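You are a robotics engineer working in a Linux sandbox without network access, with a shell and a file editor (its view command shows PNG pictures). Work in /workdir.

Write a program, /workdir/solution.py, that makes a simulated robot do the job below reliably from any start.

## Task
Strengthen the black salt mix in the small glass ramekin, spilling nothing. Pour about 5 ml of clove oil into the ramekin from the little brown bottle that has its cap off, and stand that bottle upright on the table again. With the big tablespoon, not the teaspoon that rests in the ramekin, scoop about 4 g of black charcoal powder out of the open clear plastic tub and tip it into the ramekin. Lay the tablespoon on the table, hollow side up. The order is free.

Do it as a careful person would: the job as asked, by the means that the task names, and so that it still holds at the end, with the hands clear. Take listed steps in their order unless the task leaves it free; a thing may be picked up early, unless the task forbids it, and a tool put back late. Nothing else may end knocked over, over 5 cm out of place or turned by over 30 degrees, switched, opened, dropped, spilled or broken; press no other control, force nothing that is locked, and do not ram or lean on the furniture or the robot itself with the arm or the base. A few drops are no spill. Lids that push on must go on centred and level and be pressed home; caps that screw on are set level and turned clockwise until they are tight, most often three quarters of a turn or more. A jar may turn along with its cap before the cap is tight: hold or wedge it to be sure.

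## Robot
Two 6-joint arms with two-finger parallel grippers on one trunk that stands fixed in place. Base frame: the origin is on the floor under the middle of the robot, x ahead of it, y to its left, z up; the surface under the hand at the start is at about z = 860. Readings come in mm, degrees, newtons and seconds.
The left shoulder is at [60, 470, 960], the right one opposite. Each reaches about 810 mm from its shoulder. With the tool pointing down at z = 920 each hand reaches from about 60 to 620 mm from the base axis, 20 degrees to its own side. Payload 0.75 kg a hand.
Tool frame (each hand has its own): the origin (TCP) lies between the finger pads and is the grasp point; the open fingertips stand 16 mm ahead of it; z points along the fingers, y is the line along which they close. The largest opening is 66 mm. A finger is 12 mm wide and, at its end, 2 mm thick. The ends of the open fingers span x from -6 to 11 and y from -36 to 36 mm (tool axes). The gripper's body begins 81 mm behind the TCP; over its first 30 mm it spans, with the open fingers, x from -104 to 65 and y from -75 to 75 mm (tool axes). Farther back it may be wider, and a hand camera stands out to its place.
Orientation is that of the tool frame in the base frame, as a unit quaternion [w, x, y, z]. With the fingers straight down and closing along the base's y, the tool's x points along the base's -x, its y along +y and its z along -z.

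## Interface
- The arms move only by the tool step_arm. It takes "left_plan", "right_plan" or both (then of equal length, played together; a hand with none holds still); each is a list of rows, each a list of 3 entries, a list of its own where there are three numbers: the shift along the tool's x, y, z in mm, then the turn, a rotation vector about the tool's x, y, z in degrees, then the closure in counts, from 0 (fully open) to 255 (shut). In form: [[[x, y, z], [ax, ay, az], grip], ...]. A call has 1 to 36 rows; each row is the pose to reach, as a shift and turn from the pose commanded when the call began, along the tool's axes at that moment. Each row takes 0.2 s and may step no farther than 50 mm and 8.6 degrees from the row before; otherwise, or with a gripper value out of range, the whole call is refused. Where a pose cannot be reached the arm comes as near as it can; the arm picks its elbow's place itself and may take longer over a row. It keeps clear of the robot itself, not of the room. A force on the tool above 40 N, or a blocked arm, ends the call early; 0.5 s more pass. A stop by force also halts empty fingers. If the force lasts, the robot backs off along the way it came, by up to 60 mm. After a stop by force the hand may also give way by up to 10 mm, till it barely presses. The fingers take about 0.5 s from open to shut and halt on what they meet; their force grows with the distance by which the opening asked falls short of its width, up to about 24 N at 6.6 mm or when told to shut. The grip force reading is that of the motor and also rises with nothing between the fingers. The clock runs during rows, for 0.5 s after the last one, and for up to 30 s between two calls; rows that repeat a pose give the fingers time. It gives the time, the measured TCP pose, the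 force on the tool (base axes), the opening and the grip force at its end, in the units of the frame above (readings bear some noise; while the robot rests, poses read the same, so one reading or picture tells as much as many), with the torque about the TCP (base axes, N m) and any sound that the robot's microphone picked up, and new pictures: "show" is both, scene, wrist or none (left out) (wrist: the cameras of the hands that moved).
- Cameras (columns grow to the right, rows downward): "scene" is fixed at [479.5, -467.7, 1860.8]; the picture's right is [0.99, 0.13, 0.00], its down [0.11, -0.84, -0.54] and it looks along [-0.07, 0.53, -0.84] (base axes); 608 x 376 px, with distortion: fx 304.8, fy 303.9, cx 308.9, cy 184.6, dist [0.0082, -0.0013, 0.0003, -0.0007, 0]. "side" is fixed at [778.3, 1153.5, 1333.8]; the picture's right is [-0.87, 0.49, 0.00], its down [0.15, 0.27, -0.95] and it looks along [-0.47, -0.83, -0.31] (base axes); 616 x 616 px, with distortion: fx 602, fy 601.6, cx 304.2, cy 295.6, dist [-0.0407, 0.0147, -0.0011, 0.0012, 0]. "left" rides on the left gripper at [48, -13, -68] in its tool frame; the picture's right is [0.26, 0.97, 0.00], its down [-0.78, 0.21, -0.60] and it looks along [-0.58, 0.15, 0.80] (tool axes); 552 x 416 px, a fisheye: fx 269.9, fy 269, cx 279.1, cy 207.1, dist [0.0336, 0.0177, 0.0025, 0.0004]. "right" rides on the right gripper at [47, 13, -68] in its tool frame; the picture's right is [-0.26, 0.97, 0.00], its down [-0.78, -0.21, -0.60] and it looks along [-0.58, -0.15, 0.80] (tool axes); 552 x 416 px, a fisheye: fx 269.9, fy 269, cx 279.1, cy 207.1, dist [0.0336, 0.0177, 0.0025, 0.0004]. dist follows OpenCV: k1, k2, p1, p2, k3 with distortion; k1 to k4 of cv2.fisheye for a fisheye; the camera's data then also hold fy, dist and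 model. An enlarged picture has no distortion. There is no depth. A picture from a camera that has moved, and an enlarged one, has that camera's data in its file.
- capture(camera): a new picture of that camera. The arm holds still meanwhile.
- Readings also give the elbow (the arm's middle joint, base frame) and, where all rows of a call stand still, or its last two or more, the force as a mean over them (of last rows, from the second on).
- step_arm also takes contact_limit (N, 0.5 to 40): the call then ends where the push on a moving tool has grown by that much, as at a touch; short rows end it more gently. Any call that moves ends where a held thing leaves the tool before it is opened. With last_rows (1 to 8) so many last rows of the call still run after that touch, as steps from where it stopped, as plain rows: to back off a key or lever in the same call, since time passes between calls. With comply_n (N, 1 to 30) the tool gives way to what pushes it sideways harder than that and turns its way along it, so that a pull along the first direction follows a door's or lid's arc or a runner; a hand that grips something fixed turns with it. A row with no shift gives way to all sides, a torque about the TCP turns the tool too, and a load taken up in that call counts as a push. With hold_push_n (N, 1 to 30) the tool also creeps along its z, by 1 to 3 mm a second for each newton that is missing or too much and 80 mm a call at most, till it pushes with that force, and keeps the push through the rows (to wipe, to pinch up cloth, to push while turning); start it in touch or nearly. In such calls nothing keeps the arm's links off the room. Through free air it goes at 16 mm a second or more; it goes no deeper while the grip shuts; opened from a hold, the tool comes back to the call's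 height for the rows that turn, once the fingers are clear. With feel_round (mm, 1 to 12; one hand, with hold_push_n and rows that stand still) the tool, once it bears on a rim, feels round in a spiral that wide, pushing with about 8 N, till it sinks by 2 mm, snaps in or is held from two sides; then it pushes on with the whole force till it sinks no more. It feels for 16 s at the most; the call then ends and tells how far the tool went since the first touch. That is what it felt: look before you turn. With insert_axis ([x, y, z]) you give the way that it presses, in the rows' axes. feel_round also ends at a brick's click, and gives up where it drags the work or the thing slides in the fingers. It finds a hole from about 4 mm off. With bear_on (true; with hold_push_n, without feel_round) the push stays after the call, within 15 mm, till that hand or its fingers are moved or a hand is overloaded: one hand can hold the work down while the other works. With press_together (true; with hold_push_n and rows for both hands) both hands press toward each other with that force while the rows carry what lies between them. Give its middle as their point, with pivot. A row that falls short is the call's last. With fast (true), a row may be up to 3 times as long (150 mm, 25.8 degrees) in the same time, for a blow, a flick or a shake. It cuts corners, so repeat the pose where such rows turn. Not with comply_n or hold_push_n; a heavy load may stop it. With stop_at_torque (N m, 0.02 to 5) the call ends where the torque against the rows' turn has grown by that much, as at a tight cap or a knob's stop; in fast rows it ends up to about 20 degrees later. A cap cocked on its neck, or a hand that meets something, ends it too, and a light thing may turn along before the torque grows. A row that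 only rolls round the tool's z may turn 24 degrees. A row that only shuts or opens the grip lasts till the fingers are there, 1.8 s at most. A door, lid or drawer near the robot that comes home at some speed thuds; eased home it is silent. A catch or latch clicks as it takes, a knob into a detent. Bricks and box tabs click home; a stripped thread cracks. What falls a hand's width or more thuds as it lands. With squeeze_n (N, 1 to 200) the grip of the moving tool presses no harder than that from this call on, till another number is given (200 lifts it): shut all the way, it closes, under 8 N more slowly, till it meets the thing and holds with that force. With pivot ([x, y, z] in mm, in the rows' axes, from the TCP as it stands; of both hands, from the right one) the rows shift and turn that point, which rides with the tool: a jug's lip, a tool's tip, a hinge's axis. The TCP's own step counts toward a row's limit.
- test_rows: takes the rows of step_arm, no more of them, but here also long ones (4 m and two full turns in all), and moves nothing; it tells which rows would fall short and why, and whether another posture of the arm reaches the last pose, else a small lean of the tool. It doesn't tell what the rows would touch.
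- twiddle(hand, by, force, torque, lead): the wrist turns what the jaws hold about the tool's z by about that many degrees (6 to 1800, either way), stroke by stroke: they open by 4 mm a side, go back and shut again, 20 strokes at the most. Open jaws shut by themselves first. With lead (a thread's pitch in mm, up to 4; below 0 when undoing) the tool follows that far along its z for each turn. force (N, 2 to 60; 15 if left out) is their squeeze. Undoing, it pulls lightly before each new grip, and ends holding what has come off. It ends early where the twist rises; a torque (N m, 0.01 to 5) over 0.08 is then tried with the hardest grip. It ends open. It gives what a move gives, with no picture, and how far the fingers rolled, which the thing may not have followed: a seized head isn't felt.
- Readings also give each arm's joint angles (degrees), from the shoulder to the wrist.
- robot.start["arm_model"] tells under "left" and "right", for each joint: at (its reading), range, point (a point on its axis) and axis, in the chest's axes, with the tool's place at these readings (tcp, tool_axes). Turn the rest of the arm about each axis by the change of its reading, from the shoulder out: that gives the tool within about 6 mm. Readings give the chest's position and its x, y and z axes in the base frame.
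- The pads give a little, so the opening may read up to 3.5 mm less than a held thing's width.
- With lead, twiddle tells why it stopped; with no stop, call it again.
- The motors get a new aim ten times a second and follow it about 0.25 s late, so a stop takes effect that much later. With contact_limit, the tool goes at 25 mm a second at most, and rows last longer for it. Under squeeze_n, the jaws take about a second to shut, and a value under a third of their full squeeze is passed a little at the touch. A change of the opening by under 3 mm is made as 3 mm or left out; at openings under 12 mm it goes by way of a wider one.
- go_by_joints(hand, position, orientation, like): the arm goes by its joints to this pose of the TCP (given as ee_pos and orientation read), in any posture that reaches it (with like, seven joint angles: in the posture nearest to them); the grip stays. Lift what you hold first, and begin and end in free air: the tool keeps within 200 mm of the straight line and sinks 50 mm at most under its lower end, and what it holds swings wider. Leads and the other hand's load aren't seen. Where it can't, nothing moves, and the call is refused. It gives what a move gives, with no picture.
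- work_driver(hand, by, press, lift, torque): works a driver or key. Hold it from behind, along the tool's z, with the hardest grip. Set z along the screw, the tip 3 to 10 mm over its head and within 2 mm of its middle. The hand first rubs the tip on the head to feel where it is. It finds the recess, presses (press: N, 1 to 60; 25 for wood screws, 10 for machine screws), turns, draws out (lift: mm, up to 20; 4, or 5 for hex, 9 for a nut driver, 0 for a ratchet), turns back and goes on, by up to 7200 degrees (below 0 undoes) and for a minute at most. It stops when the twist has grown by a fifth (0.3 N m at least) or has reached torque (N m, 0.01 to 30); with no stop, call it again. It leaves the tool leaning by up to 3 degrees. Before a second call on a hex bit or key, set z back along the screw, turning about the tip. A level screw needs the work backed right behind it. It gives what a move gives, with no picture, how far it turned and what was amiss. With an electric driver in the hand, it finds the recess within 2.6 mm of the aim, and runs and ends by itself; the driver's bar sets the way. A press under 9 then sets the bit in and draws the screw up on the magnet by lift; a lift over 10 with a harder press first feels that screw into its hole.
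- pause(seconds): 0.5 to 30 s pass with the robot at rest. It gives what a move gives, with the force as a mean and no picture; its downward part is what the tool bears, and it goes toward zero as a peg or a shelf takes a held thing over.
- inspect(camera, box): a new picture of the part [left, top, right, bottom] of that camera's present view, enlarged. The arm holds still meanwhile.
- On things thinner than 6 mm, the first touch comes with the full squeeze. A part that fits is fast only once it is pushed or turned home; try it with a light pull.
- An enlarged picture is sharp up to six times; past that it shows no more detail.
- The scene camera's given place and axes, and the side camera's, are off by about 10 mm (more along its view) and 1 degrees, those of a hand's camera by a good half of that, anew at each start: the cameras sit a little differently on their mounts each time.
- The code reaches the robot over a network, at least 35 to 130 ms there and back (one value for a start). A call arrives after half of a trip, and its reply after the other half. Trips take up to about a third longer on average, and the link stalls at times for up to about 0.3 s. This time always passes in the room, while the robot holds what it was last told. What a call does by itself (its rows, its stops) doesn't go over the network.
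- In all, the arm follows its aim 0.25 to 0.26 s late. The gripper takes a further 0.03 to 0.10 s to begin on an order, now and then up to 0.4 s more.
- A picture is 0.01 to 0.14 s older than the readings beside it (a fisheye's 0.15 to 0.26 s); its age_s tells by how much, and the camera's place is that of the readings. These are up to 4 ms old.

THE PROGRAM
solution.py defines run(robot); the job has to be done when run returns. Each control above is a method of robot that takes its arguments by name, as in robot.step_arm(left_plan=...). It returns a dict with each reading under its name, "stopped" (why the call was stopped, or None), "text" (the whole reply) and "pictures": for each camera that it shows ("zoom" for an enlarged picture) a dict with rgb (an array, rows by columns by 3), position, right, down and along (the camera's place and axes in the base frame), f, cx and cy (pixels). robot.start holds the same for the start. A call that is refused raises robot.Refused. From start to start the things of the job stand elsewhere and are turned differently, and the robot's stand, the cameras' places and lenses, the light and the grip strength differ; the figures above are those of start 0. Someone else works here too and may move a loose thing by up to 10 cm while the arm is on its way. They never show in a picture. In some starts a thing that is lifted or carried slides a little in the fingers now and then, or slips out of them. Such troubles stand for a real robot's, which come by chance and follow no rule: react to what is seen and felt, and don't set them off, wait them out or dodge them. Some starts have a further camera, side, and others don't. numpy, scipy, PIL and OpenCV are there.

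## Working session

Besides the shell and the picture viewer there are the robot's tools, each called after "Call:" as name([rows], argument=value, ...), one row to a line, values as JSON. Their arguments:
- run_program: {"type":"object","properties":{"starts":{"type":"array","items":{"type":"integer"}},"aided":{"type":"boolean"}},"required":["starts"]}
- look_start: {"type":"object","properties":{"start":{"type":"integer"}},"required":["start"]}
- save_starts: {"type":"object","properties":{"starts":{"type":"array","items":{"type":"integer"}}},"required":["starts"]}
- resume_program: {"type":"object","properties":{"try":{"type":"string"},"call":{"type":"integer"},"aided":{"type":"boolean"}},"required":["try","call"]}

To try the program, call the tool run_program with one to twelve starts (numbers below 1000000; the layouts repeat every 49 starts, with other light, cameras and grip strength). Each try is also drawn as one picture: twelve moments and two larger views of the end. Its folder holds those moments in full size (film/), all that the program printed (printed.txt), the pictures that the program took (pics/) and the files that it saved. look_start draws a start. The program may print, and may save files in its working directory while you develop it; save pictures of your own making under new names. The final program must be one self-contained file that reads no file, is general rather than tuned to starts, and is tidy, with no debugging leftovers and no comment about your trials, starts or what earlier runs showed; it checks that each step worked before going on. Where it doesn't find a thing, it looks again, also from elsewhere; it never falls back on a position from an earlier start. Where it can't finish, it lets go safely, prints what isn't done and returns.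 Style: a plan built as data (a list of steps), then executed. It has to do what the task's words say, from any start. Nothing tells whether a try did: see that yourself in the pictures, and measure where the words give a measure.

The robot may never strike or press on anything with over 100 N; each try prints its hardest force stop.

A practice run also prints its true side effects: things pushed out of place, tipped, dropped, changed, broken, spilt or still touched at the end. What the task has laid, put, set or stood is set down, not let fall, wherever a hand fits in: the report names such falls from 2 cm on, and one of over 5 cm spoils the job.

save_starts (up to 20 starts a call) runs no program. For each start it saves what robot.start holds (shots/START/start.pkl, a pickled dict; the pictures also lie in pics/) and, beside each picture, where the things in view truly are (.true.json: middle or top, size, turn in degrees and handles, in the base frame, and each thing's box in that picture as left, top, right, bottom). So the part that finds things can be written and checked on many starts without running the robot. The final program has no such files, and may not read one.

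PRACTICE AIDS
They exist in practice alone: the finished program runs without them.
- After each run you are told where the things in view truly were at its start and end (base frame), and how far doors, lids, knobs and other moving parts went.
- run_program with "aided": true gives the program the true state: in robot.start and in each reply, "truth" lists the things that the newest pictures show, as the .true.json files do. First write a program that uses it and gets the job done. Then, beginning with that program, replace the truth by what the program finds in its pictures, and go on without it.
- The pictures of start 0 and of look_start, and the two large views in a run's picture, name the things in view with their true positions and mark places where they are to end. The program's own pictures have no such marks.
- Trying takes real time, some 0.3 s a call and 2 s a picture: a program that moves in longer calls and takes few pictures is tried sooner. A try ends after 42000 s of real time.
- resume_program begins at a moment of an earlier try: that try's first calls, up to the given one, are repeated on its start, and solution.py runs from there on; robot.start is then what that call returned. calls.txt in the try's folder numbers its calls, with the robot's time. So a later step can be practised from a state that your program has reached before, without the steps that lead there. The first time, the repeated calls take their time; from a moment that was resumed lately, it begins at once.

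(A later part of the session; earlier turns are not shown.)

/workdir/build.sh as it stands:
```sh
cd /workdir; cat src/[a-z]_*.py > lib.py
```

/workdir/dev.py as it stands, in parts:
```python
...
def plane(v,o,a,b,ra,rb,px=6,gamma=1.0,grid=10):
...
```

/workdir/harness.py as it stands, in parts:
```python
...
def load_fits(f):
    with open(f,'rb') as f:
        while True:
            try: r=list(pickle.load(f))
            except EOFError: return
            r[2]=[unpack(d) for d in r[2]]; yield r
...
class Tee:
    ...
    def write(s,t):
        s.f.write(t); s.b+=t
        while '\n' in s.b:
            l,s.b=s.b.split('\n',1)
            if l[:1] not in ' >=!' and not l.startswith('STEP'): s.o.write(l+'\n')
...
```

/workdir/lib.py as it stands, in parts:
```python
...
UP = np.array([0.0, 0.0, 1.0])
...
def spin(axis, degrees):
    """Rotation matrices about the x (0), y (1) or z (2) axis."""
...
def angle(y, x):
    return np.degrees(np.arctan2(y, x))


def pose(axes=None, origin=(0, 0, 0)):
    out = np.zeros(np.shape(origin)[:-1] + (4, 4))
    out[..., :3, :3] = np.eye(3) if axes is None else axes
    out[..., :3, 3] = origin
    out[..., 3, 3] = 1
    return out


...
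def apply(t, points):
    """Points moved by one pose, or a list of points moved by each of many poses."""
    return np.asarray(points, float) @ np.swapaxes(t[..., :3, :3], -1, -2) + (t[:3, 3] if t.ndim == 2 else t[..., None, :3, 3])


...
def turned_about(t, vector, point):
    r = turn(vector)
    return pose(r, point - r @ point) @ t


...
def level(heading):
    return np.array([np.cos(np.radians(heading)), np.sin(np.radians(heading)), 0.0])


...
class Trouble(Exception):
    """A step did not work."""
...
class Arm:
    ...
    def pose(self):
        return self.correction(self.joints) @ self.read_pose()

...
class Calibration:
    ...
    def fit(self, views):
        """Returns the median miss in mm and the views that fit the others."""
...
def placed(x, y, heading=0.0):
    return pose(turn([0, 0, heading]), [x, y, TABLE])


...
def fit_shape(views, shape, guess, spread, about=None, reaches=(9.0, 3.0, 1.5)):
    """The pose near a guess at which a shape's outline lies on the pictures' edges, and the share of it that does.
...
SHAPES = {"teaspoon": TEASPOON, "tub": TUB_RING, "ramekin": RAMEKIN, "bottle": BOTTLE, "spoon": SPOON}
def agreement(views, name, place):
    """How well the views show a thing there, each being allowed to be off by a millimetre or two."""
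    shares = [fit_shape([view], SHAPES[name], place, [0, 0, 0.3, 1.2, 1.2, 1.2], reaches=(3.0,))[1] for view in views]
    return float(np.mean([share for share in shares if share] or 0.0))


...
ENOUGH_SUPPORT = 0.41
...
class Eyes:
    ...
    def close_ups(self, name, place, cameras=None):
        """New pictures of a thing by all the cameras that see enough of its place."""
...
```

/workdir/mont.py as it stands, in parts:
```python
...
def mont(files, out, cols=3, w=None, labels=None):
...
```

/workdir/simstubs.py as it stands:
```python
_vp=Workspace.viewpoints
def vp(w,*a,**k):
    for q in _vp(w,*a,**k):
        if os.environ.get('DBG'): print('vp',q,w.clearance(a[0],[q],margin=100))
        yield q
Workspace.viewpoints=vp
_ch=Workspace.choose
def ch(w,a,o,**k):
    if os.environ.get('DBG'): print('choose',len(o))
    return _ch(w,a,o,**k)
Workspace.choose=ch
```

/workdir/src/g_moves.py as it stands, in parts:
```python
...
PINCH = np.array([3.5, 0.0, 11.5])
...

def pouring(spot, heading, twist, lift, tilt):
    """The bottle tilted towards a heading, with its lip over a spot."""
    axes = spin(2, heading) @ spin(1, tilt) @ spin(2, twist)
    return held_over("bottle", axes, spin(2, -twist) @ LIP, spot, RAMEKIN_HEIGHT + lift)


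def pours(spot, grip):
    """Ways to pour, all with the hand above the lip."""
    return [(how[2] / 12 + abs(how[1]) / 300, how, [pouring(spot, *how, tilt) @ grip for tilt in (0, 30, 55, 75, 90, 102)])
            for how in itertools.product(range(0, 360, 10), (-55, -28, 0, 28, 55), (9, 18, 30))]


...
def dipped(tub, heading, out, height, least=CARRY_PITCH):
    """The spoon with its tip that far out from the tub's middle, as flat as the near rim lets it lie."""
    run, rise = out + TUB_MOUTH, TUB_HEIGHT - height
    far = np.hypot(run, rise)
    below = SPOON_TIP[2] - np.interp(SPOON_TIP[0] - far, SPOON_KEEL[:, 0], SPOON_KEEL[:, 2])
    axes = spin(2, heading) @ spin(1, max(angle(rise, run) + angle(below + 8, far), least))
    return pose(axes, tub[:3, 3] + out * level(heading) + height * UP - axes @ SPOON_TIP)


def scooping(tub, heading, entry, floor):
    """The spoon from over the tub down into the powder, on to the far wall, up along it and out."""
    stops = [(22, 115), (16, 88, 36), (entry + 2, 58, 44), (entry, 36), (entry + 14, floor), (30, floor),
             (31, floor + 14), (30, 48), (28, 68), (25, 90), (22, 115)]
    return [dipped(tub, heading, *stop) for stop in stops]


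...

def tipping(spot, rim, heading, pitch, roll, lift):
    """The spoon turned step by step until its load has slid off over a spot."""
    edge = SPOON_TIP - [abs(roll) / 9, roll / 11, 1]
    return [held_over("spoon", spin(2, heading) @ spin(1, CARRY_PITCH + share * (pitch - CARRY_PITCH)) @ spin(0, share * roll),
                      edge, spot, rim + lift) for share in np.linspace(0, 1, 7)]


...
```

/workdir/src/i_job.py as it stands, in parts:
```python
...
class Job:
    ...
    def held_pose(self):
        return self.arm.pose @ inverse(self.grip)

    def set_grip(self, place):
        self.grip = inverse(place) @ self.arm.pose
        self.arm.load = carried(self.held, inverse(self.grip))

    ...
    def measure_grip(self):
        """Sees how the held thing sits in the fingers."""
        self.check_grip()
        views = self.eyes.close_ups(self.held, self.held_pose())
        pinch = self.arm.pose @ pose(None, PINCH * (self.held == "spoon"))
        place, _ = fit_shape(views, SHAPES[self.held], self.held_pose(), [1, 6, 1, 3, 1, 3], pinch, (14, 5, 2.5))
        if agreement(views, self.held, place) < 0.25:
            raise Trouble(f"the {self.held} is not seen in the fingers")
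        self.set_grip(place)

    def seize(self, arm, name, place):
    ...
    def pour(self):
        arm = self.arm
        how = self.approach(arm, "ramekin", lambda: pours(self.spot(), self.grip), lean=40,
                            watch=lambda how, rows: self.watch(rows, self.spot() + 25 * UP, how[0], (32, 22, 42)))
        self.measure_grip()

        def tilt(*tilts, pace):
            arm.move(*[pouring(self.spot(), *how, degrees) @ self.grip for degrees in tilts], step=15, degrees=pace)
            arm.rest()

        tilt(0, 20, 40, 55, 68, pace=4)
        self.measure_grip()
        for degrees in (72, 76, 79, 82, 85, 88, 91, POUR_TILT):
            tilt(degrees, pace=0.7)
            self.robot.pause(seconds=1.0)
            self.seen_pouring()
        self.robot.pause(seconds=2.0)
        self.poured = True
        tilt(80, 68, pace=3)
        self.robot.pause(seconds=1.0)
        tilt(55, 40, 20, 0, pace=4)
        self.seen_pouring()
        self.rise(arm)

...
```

```bash
cd /workdir && cat dev.py mont.py show.py fake.py replay.py; ls runs | tail -20; ls runs/020_start8 | head -100
```

```text
"""development helpers (not part of the solution)"""
import pickle, json, glob, os, sys
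from lib import *
np.set_printoptions(precision=2, suppress=True, linewidth=200)
def read_pose(r, side):
    w,x,y,z=r[side+'_orientation']
    return pose(Rotation.from_quat([x,y,z,w]).as_matrix(), r[side+'_ee_pos'])
def truth_of(r):
    return {t['name']:t for t in r.get('truth',[]) if 'centre' in t}
class Rec:
    """records every call"""
    def __init__(s, robot):
        s.robot=robot; s.start=robot.start; s.Refused=robot.Refused; s.n=0; s.f=open('log.pkl','wb'); pickle.dump(('start',{},robot.start),s.f)
    def __getattr__(s,name):
        def f(**k):
            r=getattr(s.robot,name)(**k); s.n+=1; pickle.dump((name,k,r),s.f); s.f.flush(); return r
        return f
def load_log(d):
    if isinstance(d,int): d=glob.glob('/workdir/runs/%03d_*'%d)[0]
    out=[]
    with open(d+'/log.pkl','rb') as f:
        while True:
            try: out.append(pickle.load(f))
            except EOFError: return out
class DArm:
    def __init__(s, robot, side, start=None):
        s.robot=robot; s.side=side; s.kin=Kinematics(start or robot.start,side); s.last=robot.start
        s.cmd=read_pose(robot.start,side); s.grip=0
    @property
    def pose(s): return read_pose(s.last,s.side)
    def go(s, *targets, step=30, deg=8, hold=0, grip=None, **k):
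        if grip is not None: s.grip=grip
        rows=[]; a=s.cmd; inv=inverse(s.cmd)
        for t in targets:
            d,an=gap(a,t); n=max(1,int(np.ceil(max(d/step,an/deg))))
            rows+=[blend(a,t,(i+1)/n) for i in range(n)]; a=t
        rows+=[a]*hold
        while rows:
            part,rows=rows[:20],rows[20:]
            inv=inverse(s.cmd)
            plan=[[(inv@t)[:3,3].tolist(),turn_vector((inv@t)[:3,:3]).tolist(),s.grip] for t in part]
            kk=dict(k)
            if rows: kk.pop('show',None)
            s.last=s.robot.step_arm(**{s.side+'_plan':plan},**kk); s.cmd=part[-1]
            if s.last['stopped']:
                print('STOP',s.last['stopped']); s.cmd=s.pose; break
        return s.last
    def joints(s,t,like=None):
        x,y,z,w=Rotation.from_matrix(t[:3,:3]).as_quat()
        q,room=s.kin.solve(t)
        s.last=s.robot.go_by_joints(hand=s.side,position=t[:3,3].tolist(),orientation=[w,x,y,z],like=(q if like is None else like).tolist()); s.cmd=t
        return s.last
    def report(s,tag=''):
        p=s.pose
        print(tag,'t',s.last['time'],'err',p[:3,3]-s.cmd[:3,3],turn_vector(p[:3,:3]@s.cmd[:3,:3].T),'q',s.last[s.side+'_joint angles'],'dq',np.array(s.last[s.side+'_joint angles'])-s.kin.solve(s.cmd)[0],'F',s.last[s.side+'_wrist_force'],'w',s.last[s.side+'_width'])
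def setup(robot):
    link=Link(robot); arms=[Arm(link,s) for s in('right','left')]; sc=FixedCamera(robot,'scene'); cal=Calibration(arms,sc)
    park=lambda a:a.play(a.swing(a.solve(survey_pose(a,270,470,280,0,90,0))))
    for a in arms: park(a)
    key='/workdir/cal/%d_%d.pkl'%tuple(robot.start['pictures']['scene']['position'][:2]*10)
    if os.path.exists(key):
        cal.values=pickle.load(open(key,'rb')); cal.install(cal.values,[]); return arms+[sc]
    import time
    v0=sc.look(); views=[enlarge(v0,np.array([470,y,TABLE]),190) for y in(-170,170)]
    for a in arms:
        for s in SURVEY:
            t=survey_pose(a,*s); q=a.solve(t); a.play(a.swing(q)); a.rest(); views.append(a.look())
        park(a)
    t=time.time(); m,u=cal.fit(views); print('cal',m,len(u),time.time()-t,cal.values)
    print(np.abs(cal.slack/cal.VIEW_SPREAD).max(1))
    for i,v in enumerate([sc.view(robot.capture(camera='scene')['pictures']['scene'])]+views): v.side=v.arm.side; save(v,'sv%02d'%i)
    os.makedirs('/workdir/cal',exist_ok=True); pickle.dump(cal.values,open('cal.pkl','wb')); open('calkey','w').write(key)
    try: pickle.dump(cal.values,open(key,'wb'))
    except Exception as e: print(e)
    return arms+[sc]
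def goto(a,t):
    q=a.solve(t); room=a.room(q); assert room>-1,(room,q); a.play(a.swing(q))
def save(v,name):
    cv2.imwrite(name+'.png',v.rgb[...,::-1]); d={k:x for k,x in v.__dict__.items() if k!='arm'}; pickle.dump(d,open(name+'.view','wb')); return v
def loadv(f):
    v=View.__new__(View); v.__dict__.update(pickle.load(open(f,'rb'))); v.__dict__.setdefault('free',np.full((v.height//4+1,v.width//4+1),np.inf)); return v
def cam_in_tool(a):
    s=a.robot.start; return inverse(read_pose(s,a.side))@View(s['pictures'][a.side]).pose@a.mount
def plane(v,o,a,b,ra,rb,px=6,gamma=1.0,grid=10):
    A,B=np.meshgrid(np.arange(ra[0],ra[1],1/px),np.arange(rb[1],rb[0],-1/px))
    P=np.asarray(o,float)+A[...,None]*a+B[...,None]*b; uv=v.pixels(P)
    im=(255*(sample(v.rgb,uv)/255.)**gamma).astype(np.uint8)[...,::-1].copy(); im[~v.inside(uv)]=0
    o2=im.copy()
    for x in range(int(np.ceil(ra[0]/grid))*grid,int(ra[1]),grid):
        u=int((x-ra[0])*px); cv2.line(o2,(u,0),(u,9999),(255,255,0),1); cv2.putText(im,str(x),(u+1,im.shape[0]-3),0,0.35,(255,0,0),1)
    for y in range(int(np.ceil(rb[0]/grid))*grid,int(rb[1]),grid):
        w=int((rb[1]-y)*px); cv2.line(o2,(0,w),(9999,w),(255,255,0),1); cv2.putText(im,str(y),(1,w-2),0,0.35,(255,0,0),1)
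    return cv2.addWeighted(im,0.7,o2,0.3,0)
def facing(v,p):
    d=np.asarray(p)-v.pose[:3,3]; return unit(np.cross(d,UP))
NAMES={'tub':'charcoal tub','ramekin':'glass ramekin','bottle':'clove oil bottle','spoon':'tablespoon'}
def draw(v,*things):
    im=v.rgb[...,::-1].copy(); c=np.kron(np.isfinite(v.free),np.ones((4,4)))[:v.height,:v.width]>0; im[c]=im[c]*0.8+[50,0,0]
    for shape,place in things:
        p,n=outline(v,shape,place,3)
        for q in v.pixels(apply(place,p)): cv2.circle(im,tuple(np.round(q*8).astype(int).tolist()),8,(0,255,0),-1,shift=3)
    return im
def locate_all(robot,sc):
    r=robot.capture(camera='scene'); v0=sc.view(r['pictures']['scene']); tr=truth_of(r); P={}
    for n,k in NAMES.items():
        if k not in tr: continue
        c=np.array(tr[k]['centre']); z=enlarge(v0,c,115 if n=='spoon' else 70); P[n],s=fit_on_table([z],n,placed(*c[:2],tr[k]['yaw']*(n=='spoon')),5); print(n,P[n][:2,3]-c[:2],round(s,2))
    return P
def aim_cam(a,p,h,elev,dist,rolls=(0,-20,20,-45,45,-90,90),offs=(18,10,26,0,33)):
    """tool pose so that camera sees p (upper part of picture) along heading h, looking down by elev"""
    C=cam_in_tool(a); d=level(h)*np.cos(np.radians(elev))-UP*np.sin(np.radians(elev))
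    for roll in rolls:
        for off in offs:
            R=turn(d*roll)@tool_axes(h,elev+36-off); t=pose(R,p-dist*d-R@C[:3,3])
            if a.room(a.solve(t))>1 and apply(t,[[x,y,z] for x in(-104,65) for y in(-75,75) for z in(-81,-200)])[:,2].min()>875: return t
    raise Exception('no view')
def parkp(a): return survey_pose(a,270,470,280,0,90,0)

def spoon_at(T,h,r,z,th,roll=0,point=SPOON_TIP):
    R=turn([0,0,h])@turn([0,th,0])@turn([roll,0,0]); return pose(R,T[:3,3]+r*level(h)+z*UP-R@point)
UNDER=np.array([[u,0,np.interp(u,SPOON_PROFILE[:,0],SPOON_PROFILE[:,2]-SPOON_PROFILE[:,3])] for u in np.arange(-99,99.6,1.0)])
def flattest(r,z,m=3):
    for th in np.arange(-4,90,0.25):
        p=apply(spoon_at(np.eye(4),0,r,z,th),UNDER)
        if np.hypot(np.maximum(p[:,0]+41.5,0),np.maximum(p[:,2]-84,0))[p[:,0]>-50].min()>m: return th
def grasp_spoon(R,S,u=-40,g=50,tipz=1.5,sq=None):
    Rm=tool_axes(0,g); corner=np.array([7 if g<90 else -3,0,16]); G=pose(Rm,np.array([u,0,tipz])-Rm@corner); t=S@G
    R.open_to(34); goto(R,shifted(t,[0,0,130])); R.move(shifted(t,[0,0,20])); R.move(shifted(t,[0,0,5]),step=4); R.move(t,step=2);print('grasp err',R.pose[:3,3]-t[:3,3],R.reading('wrist_force')); R.rest()
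    R.open_to(0,**({'squeeze_n':sq} if sq else {})); R.open_to(0); print('closed',R.pose[:3,3]-t[:3,3],R.reading('width'),R.reading('gripper_force'))
    return inverse(R.pose)@S
def see_held(R,L,sc,H,name,robot,u=-40,v0=[]):
    if not v0: v0.append(sc.view(robot.start['pictures']['scene']))
    S=R.pose@H; lv=L.view(robot.start['pictures'][L.side]); lv.pose=L.pose@cam_in_tool(L)
    V=[enlarge(lv,apply(S,[30,0,10]),85),enlarge(v0[0],apply(S,[10,0,10]),100)]
    A=S@pose(None,[u,0,7]); F,s=fit_shape(V,SPOON,S,[2,5,2,2,1.5,2],A,reaches=(14,5,2,1.5)); E=inverse(A)@F@pose(None,[u,0,7])
    print(name,'held',turn_vector(E[:3,:3]),E[:3,3],round(s,2),'tip',apply(F,SPOON_TIP)-apply(S,SPOON_TIP),R.reading('width'))
    for i,v in enumerate(V): v.S=F; v.T=R.pose; save(v,name+str(i)); cv2.imwrite(name+'%dd.png'%i,draw(v,(SPOON,F)))
    return inverse(R.pose)@F
def pivot_spoon(R,S,u=-48,g=42,tipz=1.0,ang=34,sq=1.5):
    grasp_spoon(R,S,u=u,g=g,tipz=tipz,sq=sq)
    t0=R.pose; c=apply(S,[u-2,0,5]); b=apply(S,[66,0,0]); ax=S[:3,1]
    Ms=[turned_about(np.eye(4),ax*a,b) for a in np.linspace(0,ang,6)[1:]]
    R.move(*[shifted(t0,apply(M,c)-c) for M in Ms],step=4)
    R.open_to(0,squeeze_n=200)
    return inverse(R.pose)@turned_about(Ms[-1]@S,-ax*2,apply(Ms[-1],c))
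def tilt(robot,R):
    t=truth_of(robot.capture(camera='scene')); s=t.get('tablespoon'); p=np.degrees(np.arcsin(-R.pose[2,2]))
    print('   n',robot.n,'tool pitch %.1f'%p,'spoon',s and s['tilt'],'tub',t.get('charcoal tub',{}).get('centre'),t.get('charcoal tub',{}).get('tilt'),R.reading('wrist_force'))
LIP=np.array([7.7,0,60.])
def grasp_bottle(L,B,h,g=38,z=22,sq=None):
    t=pose(tool_axes(h,g),B[:3,3]+z*UP); back=lambda d:t@pose(None,[0,0,-d])
    L.open_to(60); L.move(shifted(back(60),[0,0,60]),step=40); L.move(back(50)); L.move(t,step=8); L.settle(t); L.rest()
    L.open_to(0,**({'squeeze_n':sq} if sq else {})); L.open_to(0); print('closed',L.pose[:3,3]-t[:3,3],L.reading('width'),L.reading('gripper_force'))
    return inverse(L.pose)@B
def btilt(robot):
    t=truth_of(robot.capture(camera='scene')).get('clove oil bottle'); return t and (t['centre'],t['tilt'])
import sys, cv2, numpy as np
def mont(files, out, cols=3, w=None, labels=None):
    ims=[cv2.imread(f) if isinstance(f,str) else f for f in files]
    if w: ims=[cv2.resize(i,(w,int(i.shape[0]*w/i.shape[1])),interpolation=cv2.INTER_AREA if w<i.shape[1] else cv2.INTER_CUBIC) for i in ims]
    H=max(i.shape[0] for i in ims); W=max(i.shape[1] for i in ims)
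    rows=(len(ims)+cols-1)//cols
    o=np.zeros((rows*H,cols*W,3),np.uint8)
    for k,i in enumerate(ims):
        r,c=divmod(k,cols); o[r*H:r*H+i.shape[0],c*W:c*W+i.shape[1]]=i
        l=labels[k] if labels else (files[k][-24:] if isinstance(files[k],str) else str(k))
        cv2.putText(o,str(l),(c*W+3,r*H+14),0,0.45,(0,0,0),3);cv2.putText(o,str(l),(c*W+3,r*H+14),0,0.45,(0,255,255),1)
    cv2.imwrite(out,o)
if __name__=='__main__':
    mont(sys.argv[4:],sys.argv[1],int(sys.argv[2]),int(sys.argv[3]) or None)
import pickle, json, glob, numpy as np
np.set_printoptions(precision=0, suppress=True, linewidth=200)
for i in range(36):
    s=pickle.load(open(f'shots/{i}/start.pkl','rb'))
    t={}
    for f in glob.glob(f'shots/{i}/pics/*.true.json'):
        for th in json.load(open(f))['things']:
            if 'size' in th or th['name'] not in t: t[th['name']]=th
    g=lambda n:(str([int(x) for x in t[n].get('centre',t[n].get('top',[0]*3))[:2]])+' %d'%t[n].get('yaw',999)) if n in t else None
    print(i, 'side' in s['pictures'], s['pictures']['scene']['position'], int(s['pictures']['scene']['f']),'B',g('clove oil bottle'),'R',g('glass ramekin'),'T',g('charcoal tub'),'S',g('tablespoon'),'t',g('teaspoon'),'tab',t.get('oak table',{}).get('top'), [n for n in t if n not in('clove oil bottle','glass ramekin','charcoal tub','tablespoon','teaspoon','oak table')])
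"""offline planning checks: layouts from shots/, no robot"""
from dev import *
class FR:
    def __init__(s,st): s.start=st
def layout(i):
    t={}
    for f in glob.glob(f'/workdir/shots/{i}/pics/*.true.json'):
        for th in json.load(open(f))['things']:
            if 'centre' in th: t[th['name']]=th
            elif 'top' in th: t.setdefault(th['name'],th)
    P={n:placed(*t[k]['centre'][:2],t[k]['yaw']*(n=='spoon')) for n,k in NAMES.items()}; P['teaspoon']=placed(*P['ramekin'][:2,3],74)
    tab=t.get('oak table',{}).get('top') or [712,-236]; x,y=tab[:2]
    return P,np.array([(x+84,y-139,100,200),(x+84,y+100,36,145),(x+93,y+820,36,280)],float),np.array([(x-470,y-350),(x+400,y-350),(x+400,y+950),(x-470,y+950)])
def fake(i):
    s=pickle.load(open(f'/workdir/shots/{i}/start.pkl','rb')); robot=FR(s); link=Link(robot); link.reply=dict(s); arms=[Arm(link,k) for k in('right','left')]
    W=Workspace(arms); W.places,W.clutter,W.corners=layout(i)
    for a in arms: put(a,a.solve(parkp(a)))
    return arms[0],arms[1],W
def put(a,q,w=None):
    a.link.reply[a.side+'_joint angles']=list(q)
    if w is not None: a.link.reply[a.side+'_width']=w
from harness import *
d=os.path.abspath(sys.argv[1]); r=Replay(d); os.makedirs('/tmp/rp',exist_ok=True); os.chdir('/tmp/rp'); os.system('rm -f /tmp/rp/*')
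try: lib.run(r)
except End as e: print('end of log',e)
013_start8
014_start8
015_start8
016_start8
017_start0
017_start1
017_start13
017_start2
017_start26
017_start8
018_start0
018_start1
018_start26
018_start8
019_start0
019_start8
020_start0
020_start26
020_start5
020_start8
calls.txt
f001_tub.jpg
f002_ramekin.jpg
f003_bottle.jpg
f004_spoon.jpg
f005_tub.jpg
f006_ramekin.jpg
f007_bottle.jpg
f008_spoon.jpg
f009_bottle.jpg
f010_bottle.jpg
f011_tub.jpg
f012_ramekin.jpg
f013_spoon.jpg
f014_bottle.jpg
f015_bottle.jpg
f016_bottle.jpg
f017_tub.jpg
f018_ramekin.jpg
f019_spoon.jpg
f020_bottle.jpg
f021_bottle.jpg
f022_tub.jpg
f023_ramekin.jpg
f024_bottle.jpg
f025_spoon.jpg
f026_spoon.jpg
f027_spoon.jpg
f028_tub.jpg
f029_ramekin.jpg
f030_bottle.jpg
f031_spoon.jpg
f032_spoon.jpg
f033_tub.jpg
f034_ramekin.jpg
f035_bottle.jpg
f036_spoon.jpg
f037_spoon.jpg
f038_tub.jpg
f039_ramekin.jpg
f040_bottle.jpg
f041_spoon.jpg
film
film.png
fits.pkl
log.pkl
out.txt
p01l.png
p01l.view
p01r.png
p01r.view
p01s.png
p01s.view
p02l.png
p02l.view
p02r.png
p02r.view
p02s.png
p02s.view
p03l.png
p03l.view
p03r.png
p03r.view
p03s.png
p03s.view
p04l.png
p04l.view
p04r.png
p04r.view
p04s.png
p04s.view
p05l.png
p05l.view
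p05r.png
p05r.view
p05s.png
p05s.view
p06l.png
p06l.view
p06r.png
p06r.view
p06s.png
p06s.view
p07l.png
p07l.view
p07r.png
p07r.view
p07s.png
p07s.view
p08l.png
p08l.view
p08r.png
p08r.view
p08s.png
p08s.view
p09l.png
p09l.view
p09r.png
p09r.view
p09s.png
```

```bash
cd /workdir && cat runs/020_start8/out.txt | cut -c1-200
```

```text
STEP look the table over call 0 t 0.0
> survey [] call 0
= fit (np.float64(0.2668531462720417), [v, v, v, v, v, v, v, v, v, v, v, v, v, v, v, v, v, v]) call 59
STEP find the things call 59 t 87.3
> search [['tub', 'ramekin', 'bottle', 'spoon']] call 59
   cand tub [(400, -159, 0.58)]
   fit 1 call 66 tub sr 0.66 at [ 401.  -158.7  860. ] d [1.  0.3 0. ] [0. 0. 0.]
   cand ramekin [(502, 51, 0.65), (799, -102, 0.41), (400, -147, 0.4), (823, 630, 0.23), (898, 474, 0.21), (835, -366, 0.2)]
   fit 2 call 67 ramekin s 0.56 at [501.7  53.6 860. ] d [-0.3  2.6  0. ] [0. 0. 0.]
   cand bottle [(577, 297, 0.63)]
   fit 3 call 69 bottle s 0.64 at [577.3 296.7 860. ] d [ 0.3 -0.3  0. ] [0. 0. 0.]
   cand spoon [(520, -366, 0.56), (559, 702, 0.33), (592, 705, 0.33), (715, 708, 0.32), (442, 699, 0.3), (259, 696, 0.19)]
   fit 4 call 71 spoon sr 0.55 at [ 523.2 -371.2  860. ] d [6.1 0.2 0. ] [ 0.   0.  -0.3]
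STEP take the open bottle call 71 t 87.3
   open left 56 {} 56.1 0.0 [ 271.4  474.1 1137.8]
= manoeuvre (303, 40) call 72
   fit 5 call 75 tub s 0.72 at [ 401.  -158.7  860. ] d [-0. -0.  0.] [0. 0. 0.]
   fit 6 call 76 ramekin s 0.56 at [501.6  53.7 860. ] d [-0.1  0.1  0. ] [0. 0. 0.]
   fit 7 call 78 bottle sl 0.59 at [578.2 297.4 860. ] d [0.8 0.7 0. ] [0. 0. 0.]
   fit 8 call 79 spoon s 0.59 at [ 523.7 -372.6  860. ] d [ 1.5 -0.3  0. ] [ 0.   0.  -0.2]
= missing [] call 79
   ease left [ 0.3 -2.8  0.4] F [ 3.5  0.9 -0.6]
   fit 9 call 83 bottle sl 0.56 at [578.2 297.6 860. ] d [0.  0.2 0. ] [0. 0. 0.]
   ease left [-0.4 -2.9  2.3] F [ 5.  -0.7 -3.3]
   open left 0 {'squeeze_n': 200} 23.3 27.9 [577.6 294.7 882.3]
   open left 0 {} 23.3 27.8 [577.5 294.6 882.3]
   fit 10 call 91 bottle sl 0.56 at [575.6 296.5 961.2] d [-0.7 -1.5  0.9] [-1.1  0.9  0. ]
STEP pour the clove oil call 91 t 119.7
= manoeuvre (40, -28, 9) call 91
   fit 11 call 96 tub s 0.70 at [ 400.9 -158.6  860. ] d [-0.1  0.1  0. ] [0. 0. 0.]
   fit 12 call 98 ramekin sr 0.58 at [500.6  55.1 860. ] d [-0.9  1.4  0. ] [0. 0. 0.]
   fit 13 call 99 spoon s 0.53 at [ 523.8 -373.   860. ] d [ 0.3 -0.1  0. ] [ 0.  0. -0.]
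= missing [] call 99
   fit 14 call 102 bottle srl 0.54 at [494.1  39.5 967.2] d [ 1.  -0.1  0.2] [ 0.5 -0.9  0.2]
   fit 15 call 106 bottle rl 0.62 at [451.    7.6 920.2] d [-1.2 -0.7 -0.5] [-0.   0.4  0.3]
   tilt 72.3
   tilt 76.2
   tilt 79.1
   tilt 82.2
   tilt 85.0
   tilt 88.0
   tilt 91.1
   tilt 93.3
   tilt 0.6
STEP stand the bottle on the table call 165 t 185.6
   fit 16 call 168 bottle srl 0.55 at [489.4  38.  961.4] d [ 0.6  0.7 -0.1] [0.7 0.1 0. ]
= manoeuvre array([[  0.54,   0.84,   0.  , 578.16],       [ -0.84,   0.54,   0.  , 297.64],       [  0.  ,   0.  ,   1.  , 860.  ],       [  0.  ,   0.  ,   0.  ,   1.  ]]) call 170
   fit 17 call 173 tub s 0.72 at [ 401.  -158.7  860. ] d [ 0.1 -0.1  0. ] [0. 0. 0.]
   fit 18 call 174 ramekin s 0.56 at [501.6  53.7 860. ] d [ 1.  -1.5  0. ] [0. 0. 0.]
   fit 19 call 175 spoon s 0.59 at [ 523.8 -372.9  860. ] d [-0.  0.  0.] [ 0.  0. -0.]
= missing [] call 175
   ease left [-2.7 -1.7 -3.7] F [-0.5  0.1 -2.5]
   fit 20 call 179 bottle sl 0.53 at [575.  296.8 875.9] d [-0.8  0.3 -0.3] [-0.6 -0.2  0.1]
   ease left [-0.6 -1.8  2. ] F [ 0.8 -1.1 -1.2]
   open left 46 {'squeeze_n': 200} 46.2 0.1 [578.3 292.8 882.6]
   fit 21 call 187 bottle sl 0.58 at [577.5 295.6 860. ] d [-0.1 -0.1  0. ] [0. 0. 0.]
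STEP take the tablespoon call 187 t 209.6
> grasp_spoon [True] call 189
   open right 32 {} 31.9 0.1 [ 265.  -470.2 1140.5]
= manoeuvre (54, 42) call 190
   fit 22 call 193 tub s 0.72 at [ 401.  -158.7  860. ] d [-0.  0.  0.] [0. 0. 0.]
   fit 23 call 194 ramekin s 0.56 at [501.7  53.7 860. ] d [ 0. -0.  0.] [0. 0. 0.]
   fit 24 call 195 bottle s 0.65 at [576.6 294.7 860. ] d [-0.9 -1.   0. ] [0. 0. 0.]
   fit 25 call 197 spoon sr 0.55 at [ 524.9 -373.1  860. ] d [0.7 0.9 0. ] [0.  0.  0.4]
= missing [] call 197
   ease right [ 1.1 -0.4  1.1] F [-0.1 -0.4 -2.2]
   fit 26 call 201 spoon sr 0.56 at [ 523.9 -372.7  860. ] d [-0.8 -0.7  0. ] [ 0.   0.  -0.4]
   ease right [0.  1.3 2.3] F [-4.3 -0.3 -2.2]
   open right 0 {'squeeze_n': 200} 10.3 27.9 [ 499.9 -328.2  877.3]
   open right 0 {} 10.3 28.3 [ 499.9 -328.1  877.3]
   open right 0 {'squeeze_n': 1.5} 11.1 2.5 [ 499.1 -329.2  877.8]
   open right 0 {'squeeze_n': 200} 10.3 28.2 [ 509.4 -351.9  959.9]
   fit 27 call 213 spoon sr 0.41 at [ 527.6 -386.2 1014.4] d [ 3.6  0.8 -0.5] [ 1.6 -5.   0.6]
STEP scoop the charcoal call 213 t 244.1
= manoeuvre (-30, 6) call 213
   fit 28 call 220 tub srl 0.60 at [ 400.4 -158.7  860. ] d [-0.6 -0.1  0. ] [0. 0. 0.]
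   fit 29 call 221 ramekin s 0.56 at [501.7  53.7 860. ] d [0. 0. 0.] [0. 0. 0.]
   fit 30 call 222 bottle s 0.65 at [576.6 294.7 860. ] d [ 0. -0.  0.] [0. 0. 0.]
= missing [] call 222
   fit 31 call 225 spoon srl 0.47 at [ 337.  -120.9 1002.4] d [ 0.3 -0.3  0.4] [ 1.3 -0.1 -0.1]
   fit 32 call 231 spoon srl 0.48 at [ 336.4 -119.9 1003. ] d [-0.6  0.7 -0. ] [ 1.7 -0.2  0.4]
STEP tip the charcoal into the ramekin call 234 t 268.6
= manoeuvre (10, 25, -125, 8) call 236
   fit 33 call 241 tub s 0.70 at [ 400.9 -158.7  860. ] d [0.6 0.  0. ] [0. 0. 0.]
   fit 34 call 244 ramekin srl 0.54 at [502.   53.9 860. ] d [0.4 0.3 0. ] [0. 0. 0.]
   fit 35 call 245 bottle s 0.65 at [576.6 294.7 860. ] d [-0.  0.  0.] [0. 0. 0.]
= missing [] call 245
   fit 36 call 246 spoon r 0.45 at [421.7  17.7 988.6] d [ 2.1 -0.  -3.6] [-0.   2.8 -1.1]
   ease right [ 1.7 -0.3 -0.3] F [-0.8 -4.8 -2.3]
STEP lay the tablespoon on the table call 257 t 304.8
   fit 37 call 258 spoon r 0.42 at [419.9  16.7 995.9] d [-1.  -0.   2.2] [ 0.2 -2.   0.3]
= manoeuvre (array([[   0.5 ,    0.87,    0.  ,  520.  ],       [  -0.87,    0.5 ,    0.  , -400.  ],       [   0.  ,    0.  ,    1.  ,  860.  ],       [   0.  ,    0.  ,    0.  ,    1.  ]]), 42) call
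   fit 38 call 263 tub s 0.72 at [ 400.9 -158.7  860. ] d [ 0. -0.  0.] [0. 0. 0.]
   fit 39 call 264 ramekin s 0.56 at [501.6  53.7 860. ] d [-0.5 -0.2  0. ] [0. 0. 0.]
   fit 40 call 265 bottle s 0.65 at [576.6 294.7 860. ] d [0. 0. 0.] [0. 0. 0.]
= missing [] call 265
   ease right [ 0.4 -1.2  1.3] F [-4.5 -2.5 -4.2]
   open right 0 {'squeeze_n': 3.0} 10.9 5.3 [ 504.2 -372.8  962.3]
   open right 28 {'squeeze_n': 200} 27.9 0.1 [ 491.6 -352.3  882.4]
   fit 41 call 275 spoon sr 0.53 at [ 518.1 -397.6  860. ] d [-3.  -0.5  0. ] [0.  0.  1.6]
STEP clear the hands call 275 t 332.5
All steps are done.
```

```bash
cd /workdir && ls runs/020_start*/w*.png && python mont.py v/a.jpg 3 500 $(ls runs/020_start{8,5,26}/w10*.png)
```

```text
runs/020_start26/w10l.png
runs/020_start26/w10r.png
runs/020_start26/w10s.png
runs/020_start26/w11l.png
runs/020_start26/w11r.png
runs/020_start26/w11s.png
runs/020_start5/w10l.png
runs/020_start5/w10r.png
runs/020_start5/w10s.png
runs/020_start5/w11l.png
runs/020_start5/w11r.png
runs/020_start5/w11s.png
runs/020_start8/w10l.png
runs/020_start8/w10r.png
runs/020_start8/w10s.png
runs/020_start8/w11l.png
runs/020_start8/w11r.png
runs/020_start8/w11s.png
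```

View /workdir/v/a.jpg

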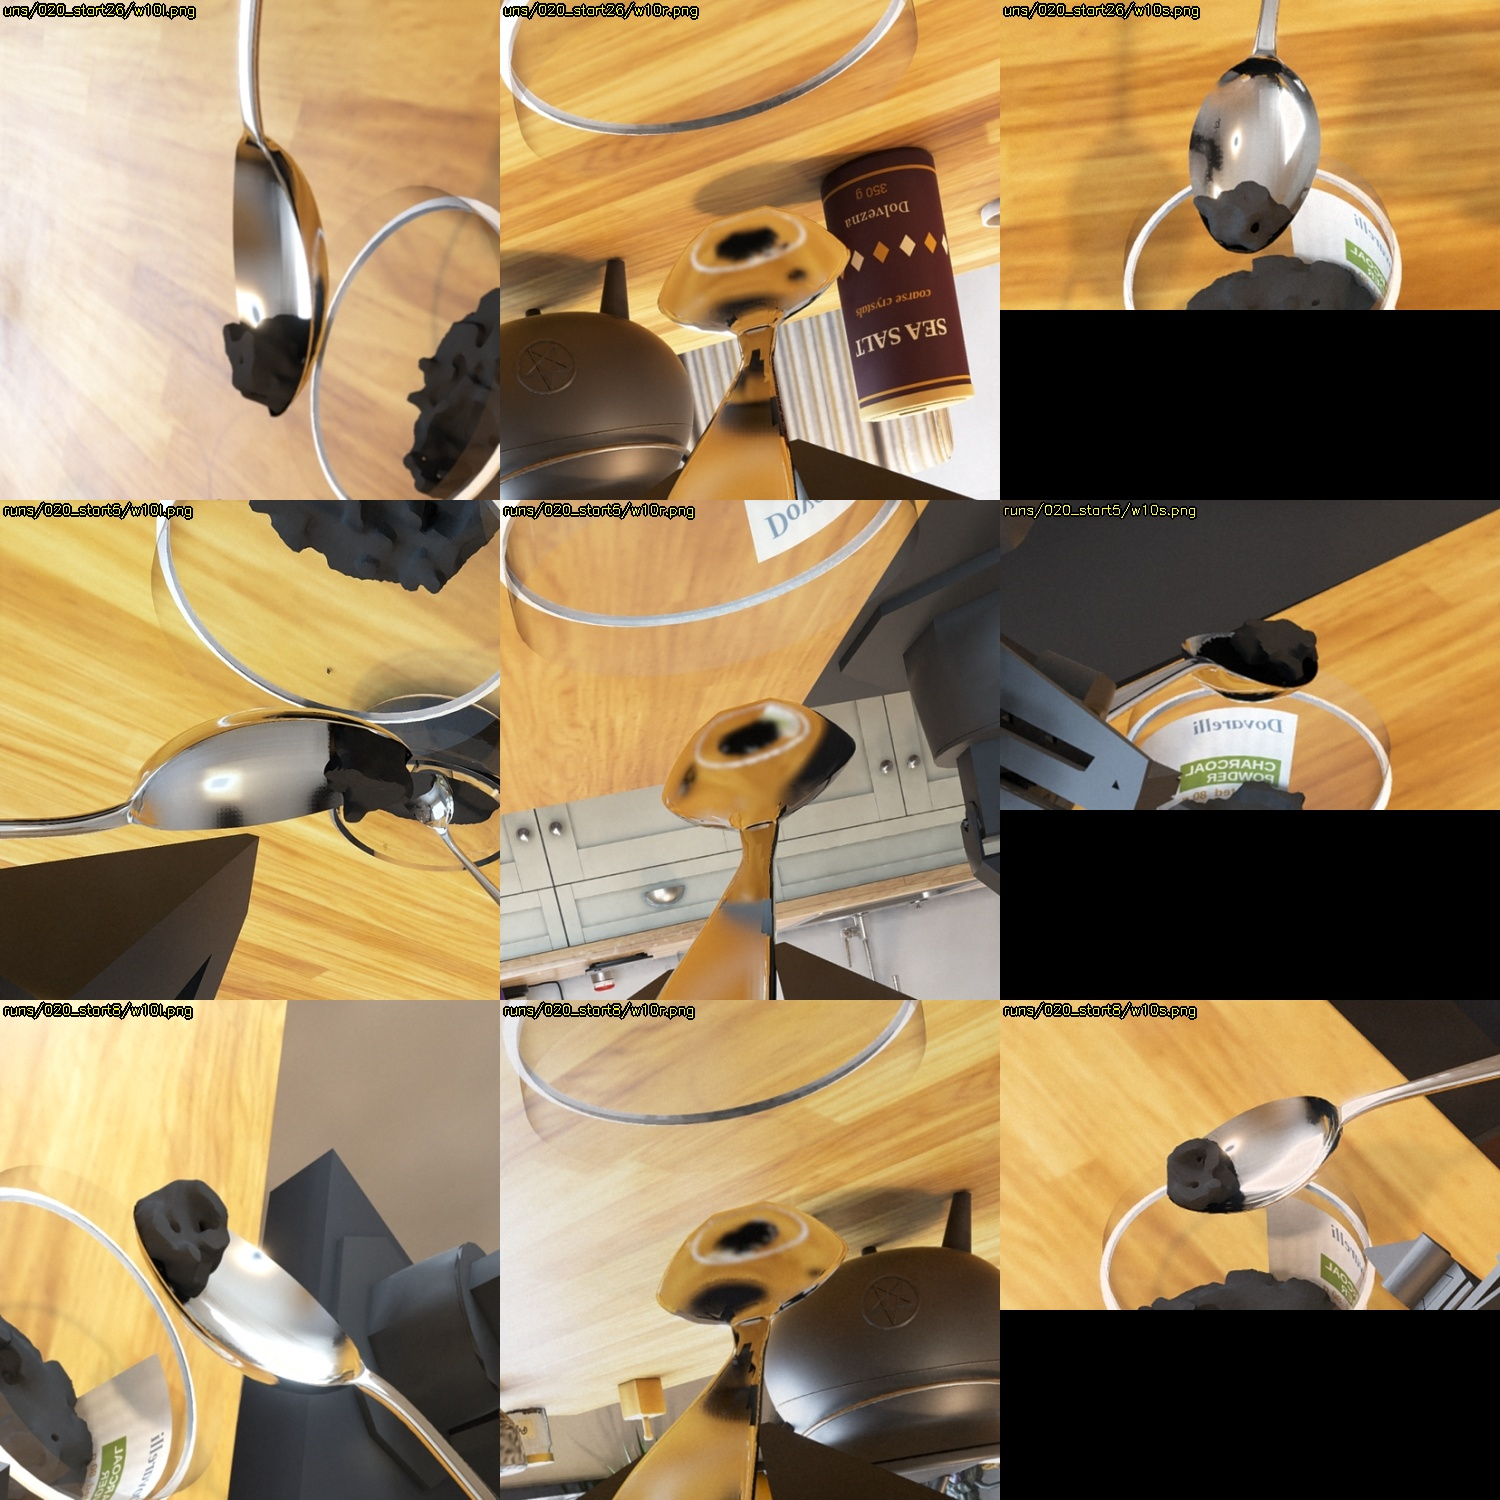

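```bash
cd /workdir && cat > t.py <<'E'
from harness import *
from mont import mont
ims=[]
for s in (8,5,26):
    F=list(load_fits(f'runs/020_start{s}/fits.pkl'))
    R=[f for f in F if f[1]=='ramekin']
    for f,k in ((R[2],-1),(R[0],0),(R[-1],0)):
        v=f[2][k]; T=placed(*f[6][:2,3],74)
        ims.append(plane(v,T[:3,3]+15*UP,T[:3,0],T[:3,1],(-55,55),(-55,55),px=4,gamma=0.6))
mont(ims,'v/a.jpg',3)
E
python t.py
```

```text
(no output)
```

View /workdir/v/a.jpg

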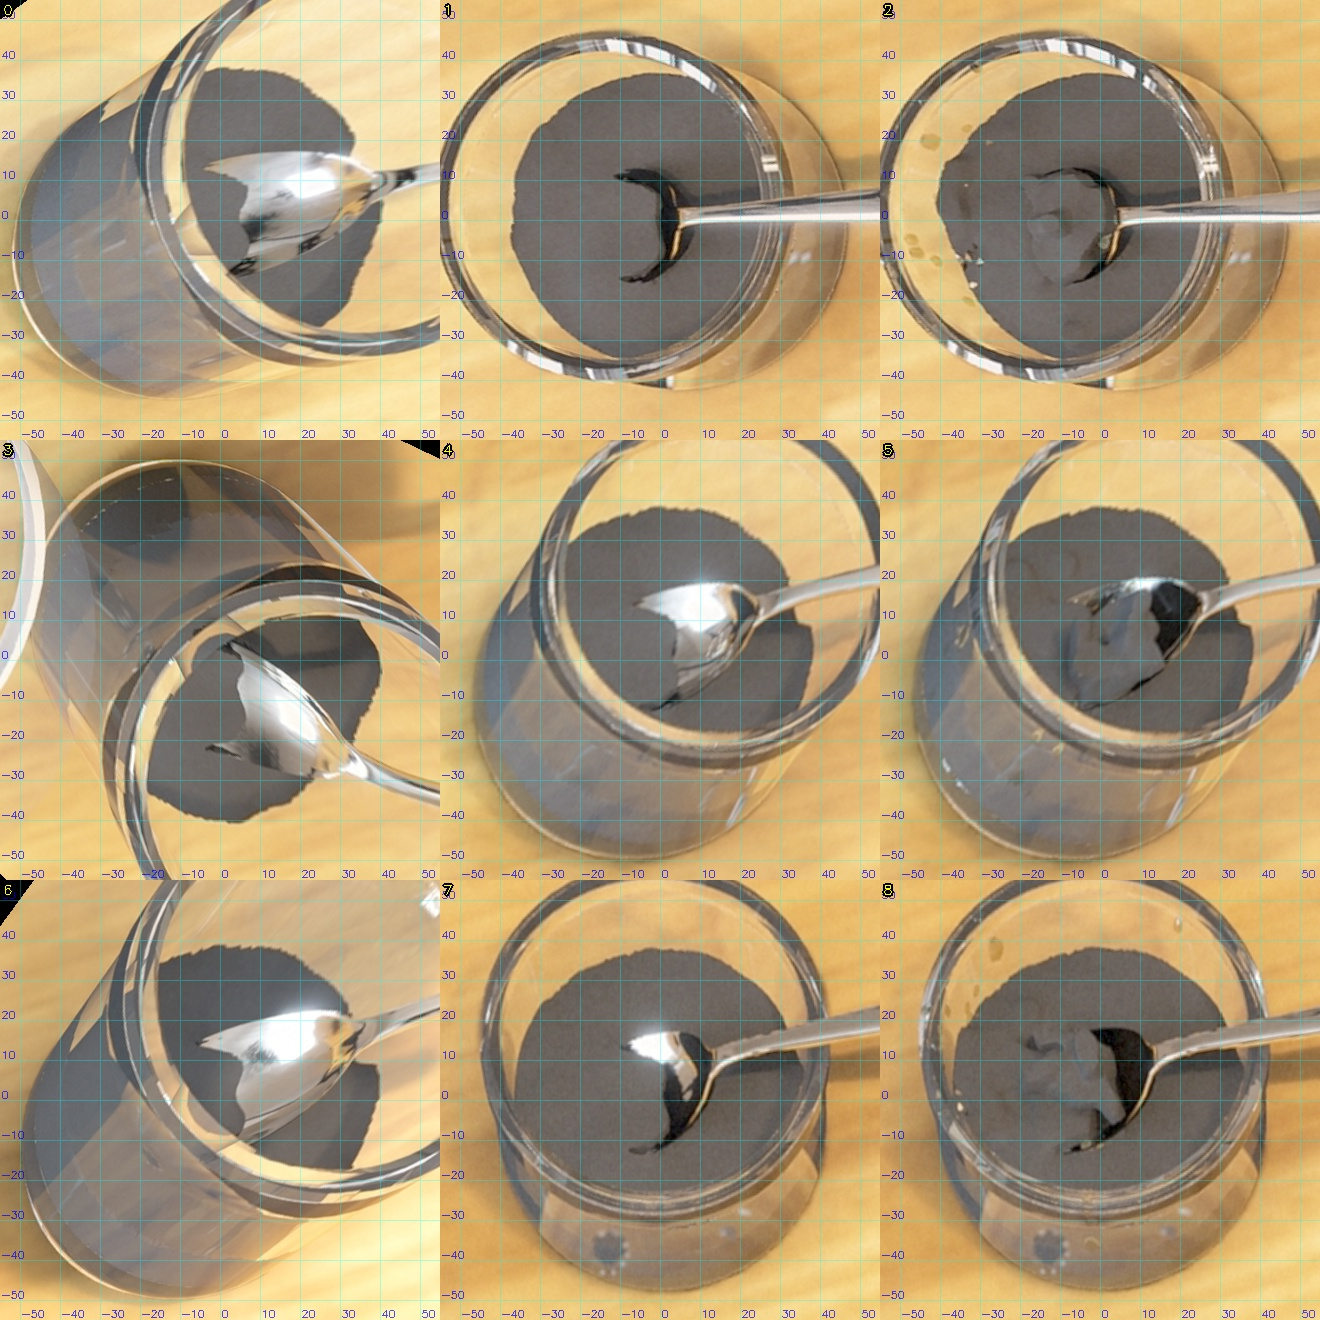

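```bash
cd /workdir && python - <<'E'
import re
def sub(f,a,b):
    s=open(f).read(); assert s.count(a)==1,(f,a,s.count(a)); open(f,'w').write(s.replace(a,b))
g='src/g_moves.py'; j='src/i_job.py'
sub(g,'''def pouring(spot, heading, twist, lift, tilt):
    """The bottle tilted towards a heading, with its lip over a spot."""
    axes = spin(2, heading) @ spin(1, tilt) @ spin(2, twist)
''','''def pouring(teaspoon, side, heading, twist, lift, tilt):
    """The bottle tilted towards a heading, so that the oil falls between the teaspoon and the ramekin's wall."""
    axes = spin(2, heading) @ spin(1, tilt) @ spin(2, twist)
    spot = apply(teaspoon, [2, side * 24, 0]) - 3 * level(heading)
''')
sub(g,'''def pours(spot, grip):
    """Ways to pour, all with the hand above the lip."""
    return [(how[2] / 12 + abs(how[1]) / 300, how, [pouring(spot, *how, tilt) @ grip for tilt in (0, 30, 55, 75, 90, 102)])
            for how in itertools.product(range(0, 360, 10), (-55, -28, 0, 28, 55), (9, 18, 30))]
''','''def pours(teaspoon, grip):
    """Ways to pour, all with the hand above the lip."""
    return [(how[3] / 12 + abs(how[2]) / 300 + how[0] * level(how[1]) @ teaspoon[:3, 1] / 4, how,
             [pouring(teaspoon, *how, tilt) @ grip for tilt in (0, 30, 55, 75, 90, 102)])
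            for how in itertools.product((-1, 1), range(0, 360, 10), (-55, -28, 0, 28, 55), (9, 18, 30))]
''')
sub(g,'angle(below + 8, far)','angle(below + 5, far)')
s=open(g).read(); a=s.index('def scooping'); b=s.index('def tipping')
s=s[:a]+'''def scooping(tub, heading, bite):
    """The spoon from over the tub down into the powder, by the bite on to the far wall, up along it and out."""
    floor, entry = 8 + max(8 - bite, 0), 33 - max(bite, 8)
    stops = [(22, 115), (16, 88, 36), (entry - 10, 58, 44), (entry - 14, 36), (entry, floor), (33, floor),
             (33, floor + 14), (31, 48), (28, 68), (25, 90), (22, 115)]
    return [dipped(tub, heading, *stop) for stop in stops]


def scoops(tub, grip):
    return [((26 - bite) / 12, (heading, bite), [place @ grip for place in scooping(tub, heading, bite)])
            for heading in range(-150, 151, 6) for bite in (8, 14, 20, 26)]


'''+s[b:]; open(g,'w').write(s)
sub(j,'''        views = self.eyes.close_ups(self.held, self.held_pose())
        pinch = self.arm.pose @ pose(None, PINCH * (self.held == "spoon"))
        place, _ = fit_shape(views, SHAPES[self.held], self.held_pose(), [1, 6, 1, 3, 1, 3], pinch, (14, 5, 2.5))
        if agreement(views, self.held, place) < 0.25:
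            raise Trouble(f"the {self.held} is not seen in the fingers")
        self.set_grip(place)
''','''        views, fits = self.eyes.close_ups(self.held, self.held_pose()), []
        pinch = self.arm.pose @ pose(None, PINCH * (self.held == "spoon"))
        for swing in (0, -12, 12, -24, 24) if views else ():
            guess = turned_about(self.held_pose(), swing * pinch[:3, 1], pinch[:3, 3])
            place, _ = fit_shape(views, SHAPES[self.held], guess, [1, 6, 1, 3, 1, 3], pinch, (14, 5, 2.5))
            fits.append((agreement(views, self.held, place) - abs(swing) / 500, place))
            if fits[-1][0] > ENOUGH_SUPPORT:
                break
        support, place = max(fits, key=lambda fit: fit[0], default=(1.0, self.held_pose()))
        if support < 0.25:
            raise Trouble(f"the {self.held} is not seen in the fingers")
        self.set_grip(place)
''')
sub(j,'''pours(self.spot(), self.grip), lean=40,
                            watch=lambda how, rows: self.watch(rows, self.spot() + 25 * UP, how[0], (32, 22, 42)))''','''pours(self.places["teaspoon"], self.grip), lean=40,
                            watch=lambda how, rows: self.watch(rows, self.spot() + 45 * UP, how[1], (32, 22, 42)))''')
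sub(j,'pouring(self.spot(), *how','pouring(self.places["teaspoon"], *how')
E
sh build.sh; export OMP_NUM_THREADS=1; (python sim.py $(seq 0 2 35) > /tmp/a.txt &  python sim.py $(seq 1 2 35) > /tmp/b.txt; wait); sort -n /tmp/a.txt /tmp/b.txt
```

```text
Traceback (most recent call last):
  File "/workdir/sim.py", line 56, in <module>
    try: step.action(J)
         ~~~~~~~~~~~^^^
  File "/workdir/lib.py", line 1619, in scoop
    tools = [place @ self.grip for place in scooping(self.places["tub"], heading, entry, 9)]
                                            ~~~~~~~~^^^^^^^^^^^^^^^^^^^^^^^^^^^^^^^^^^^^^^^
TypeError: scooping() takes 3 positional arguments but 4 were given
Traceback (most recent call last):
  File "/workdir/sim.py", line 56, in <module>
    try: step.action(J)
         ~~~~~~~~~~~^^^
  File "/workdir/lib.py", line 1619, in scoop
    tools = [place @ self.grip for place in scooping(self.places["tub"], heading, entry, 9)]
                                            ~~~~~~~~^^^^^^^^^^^^^^^^^^^^^^^^^^^^^^^^^^^^^^^
TypeError: scooping() takes 3 positional arguments but 4 were given
```

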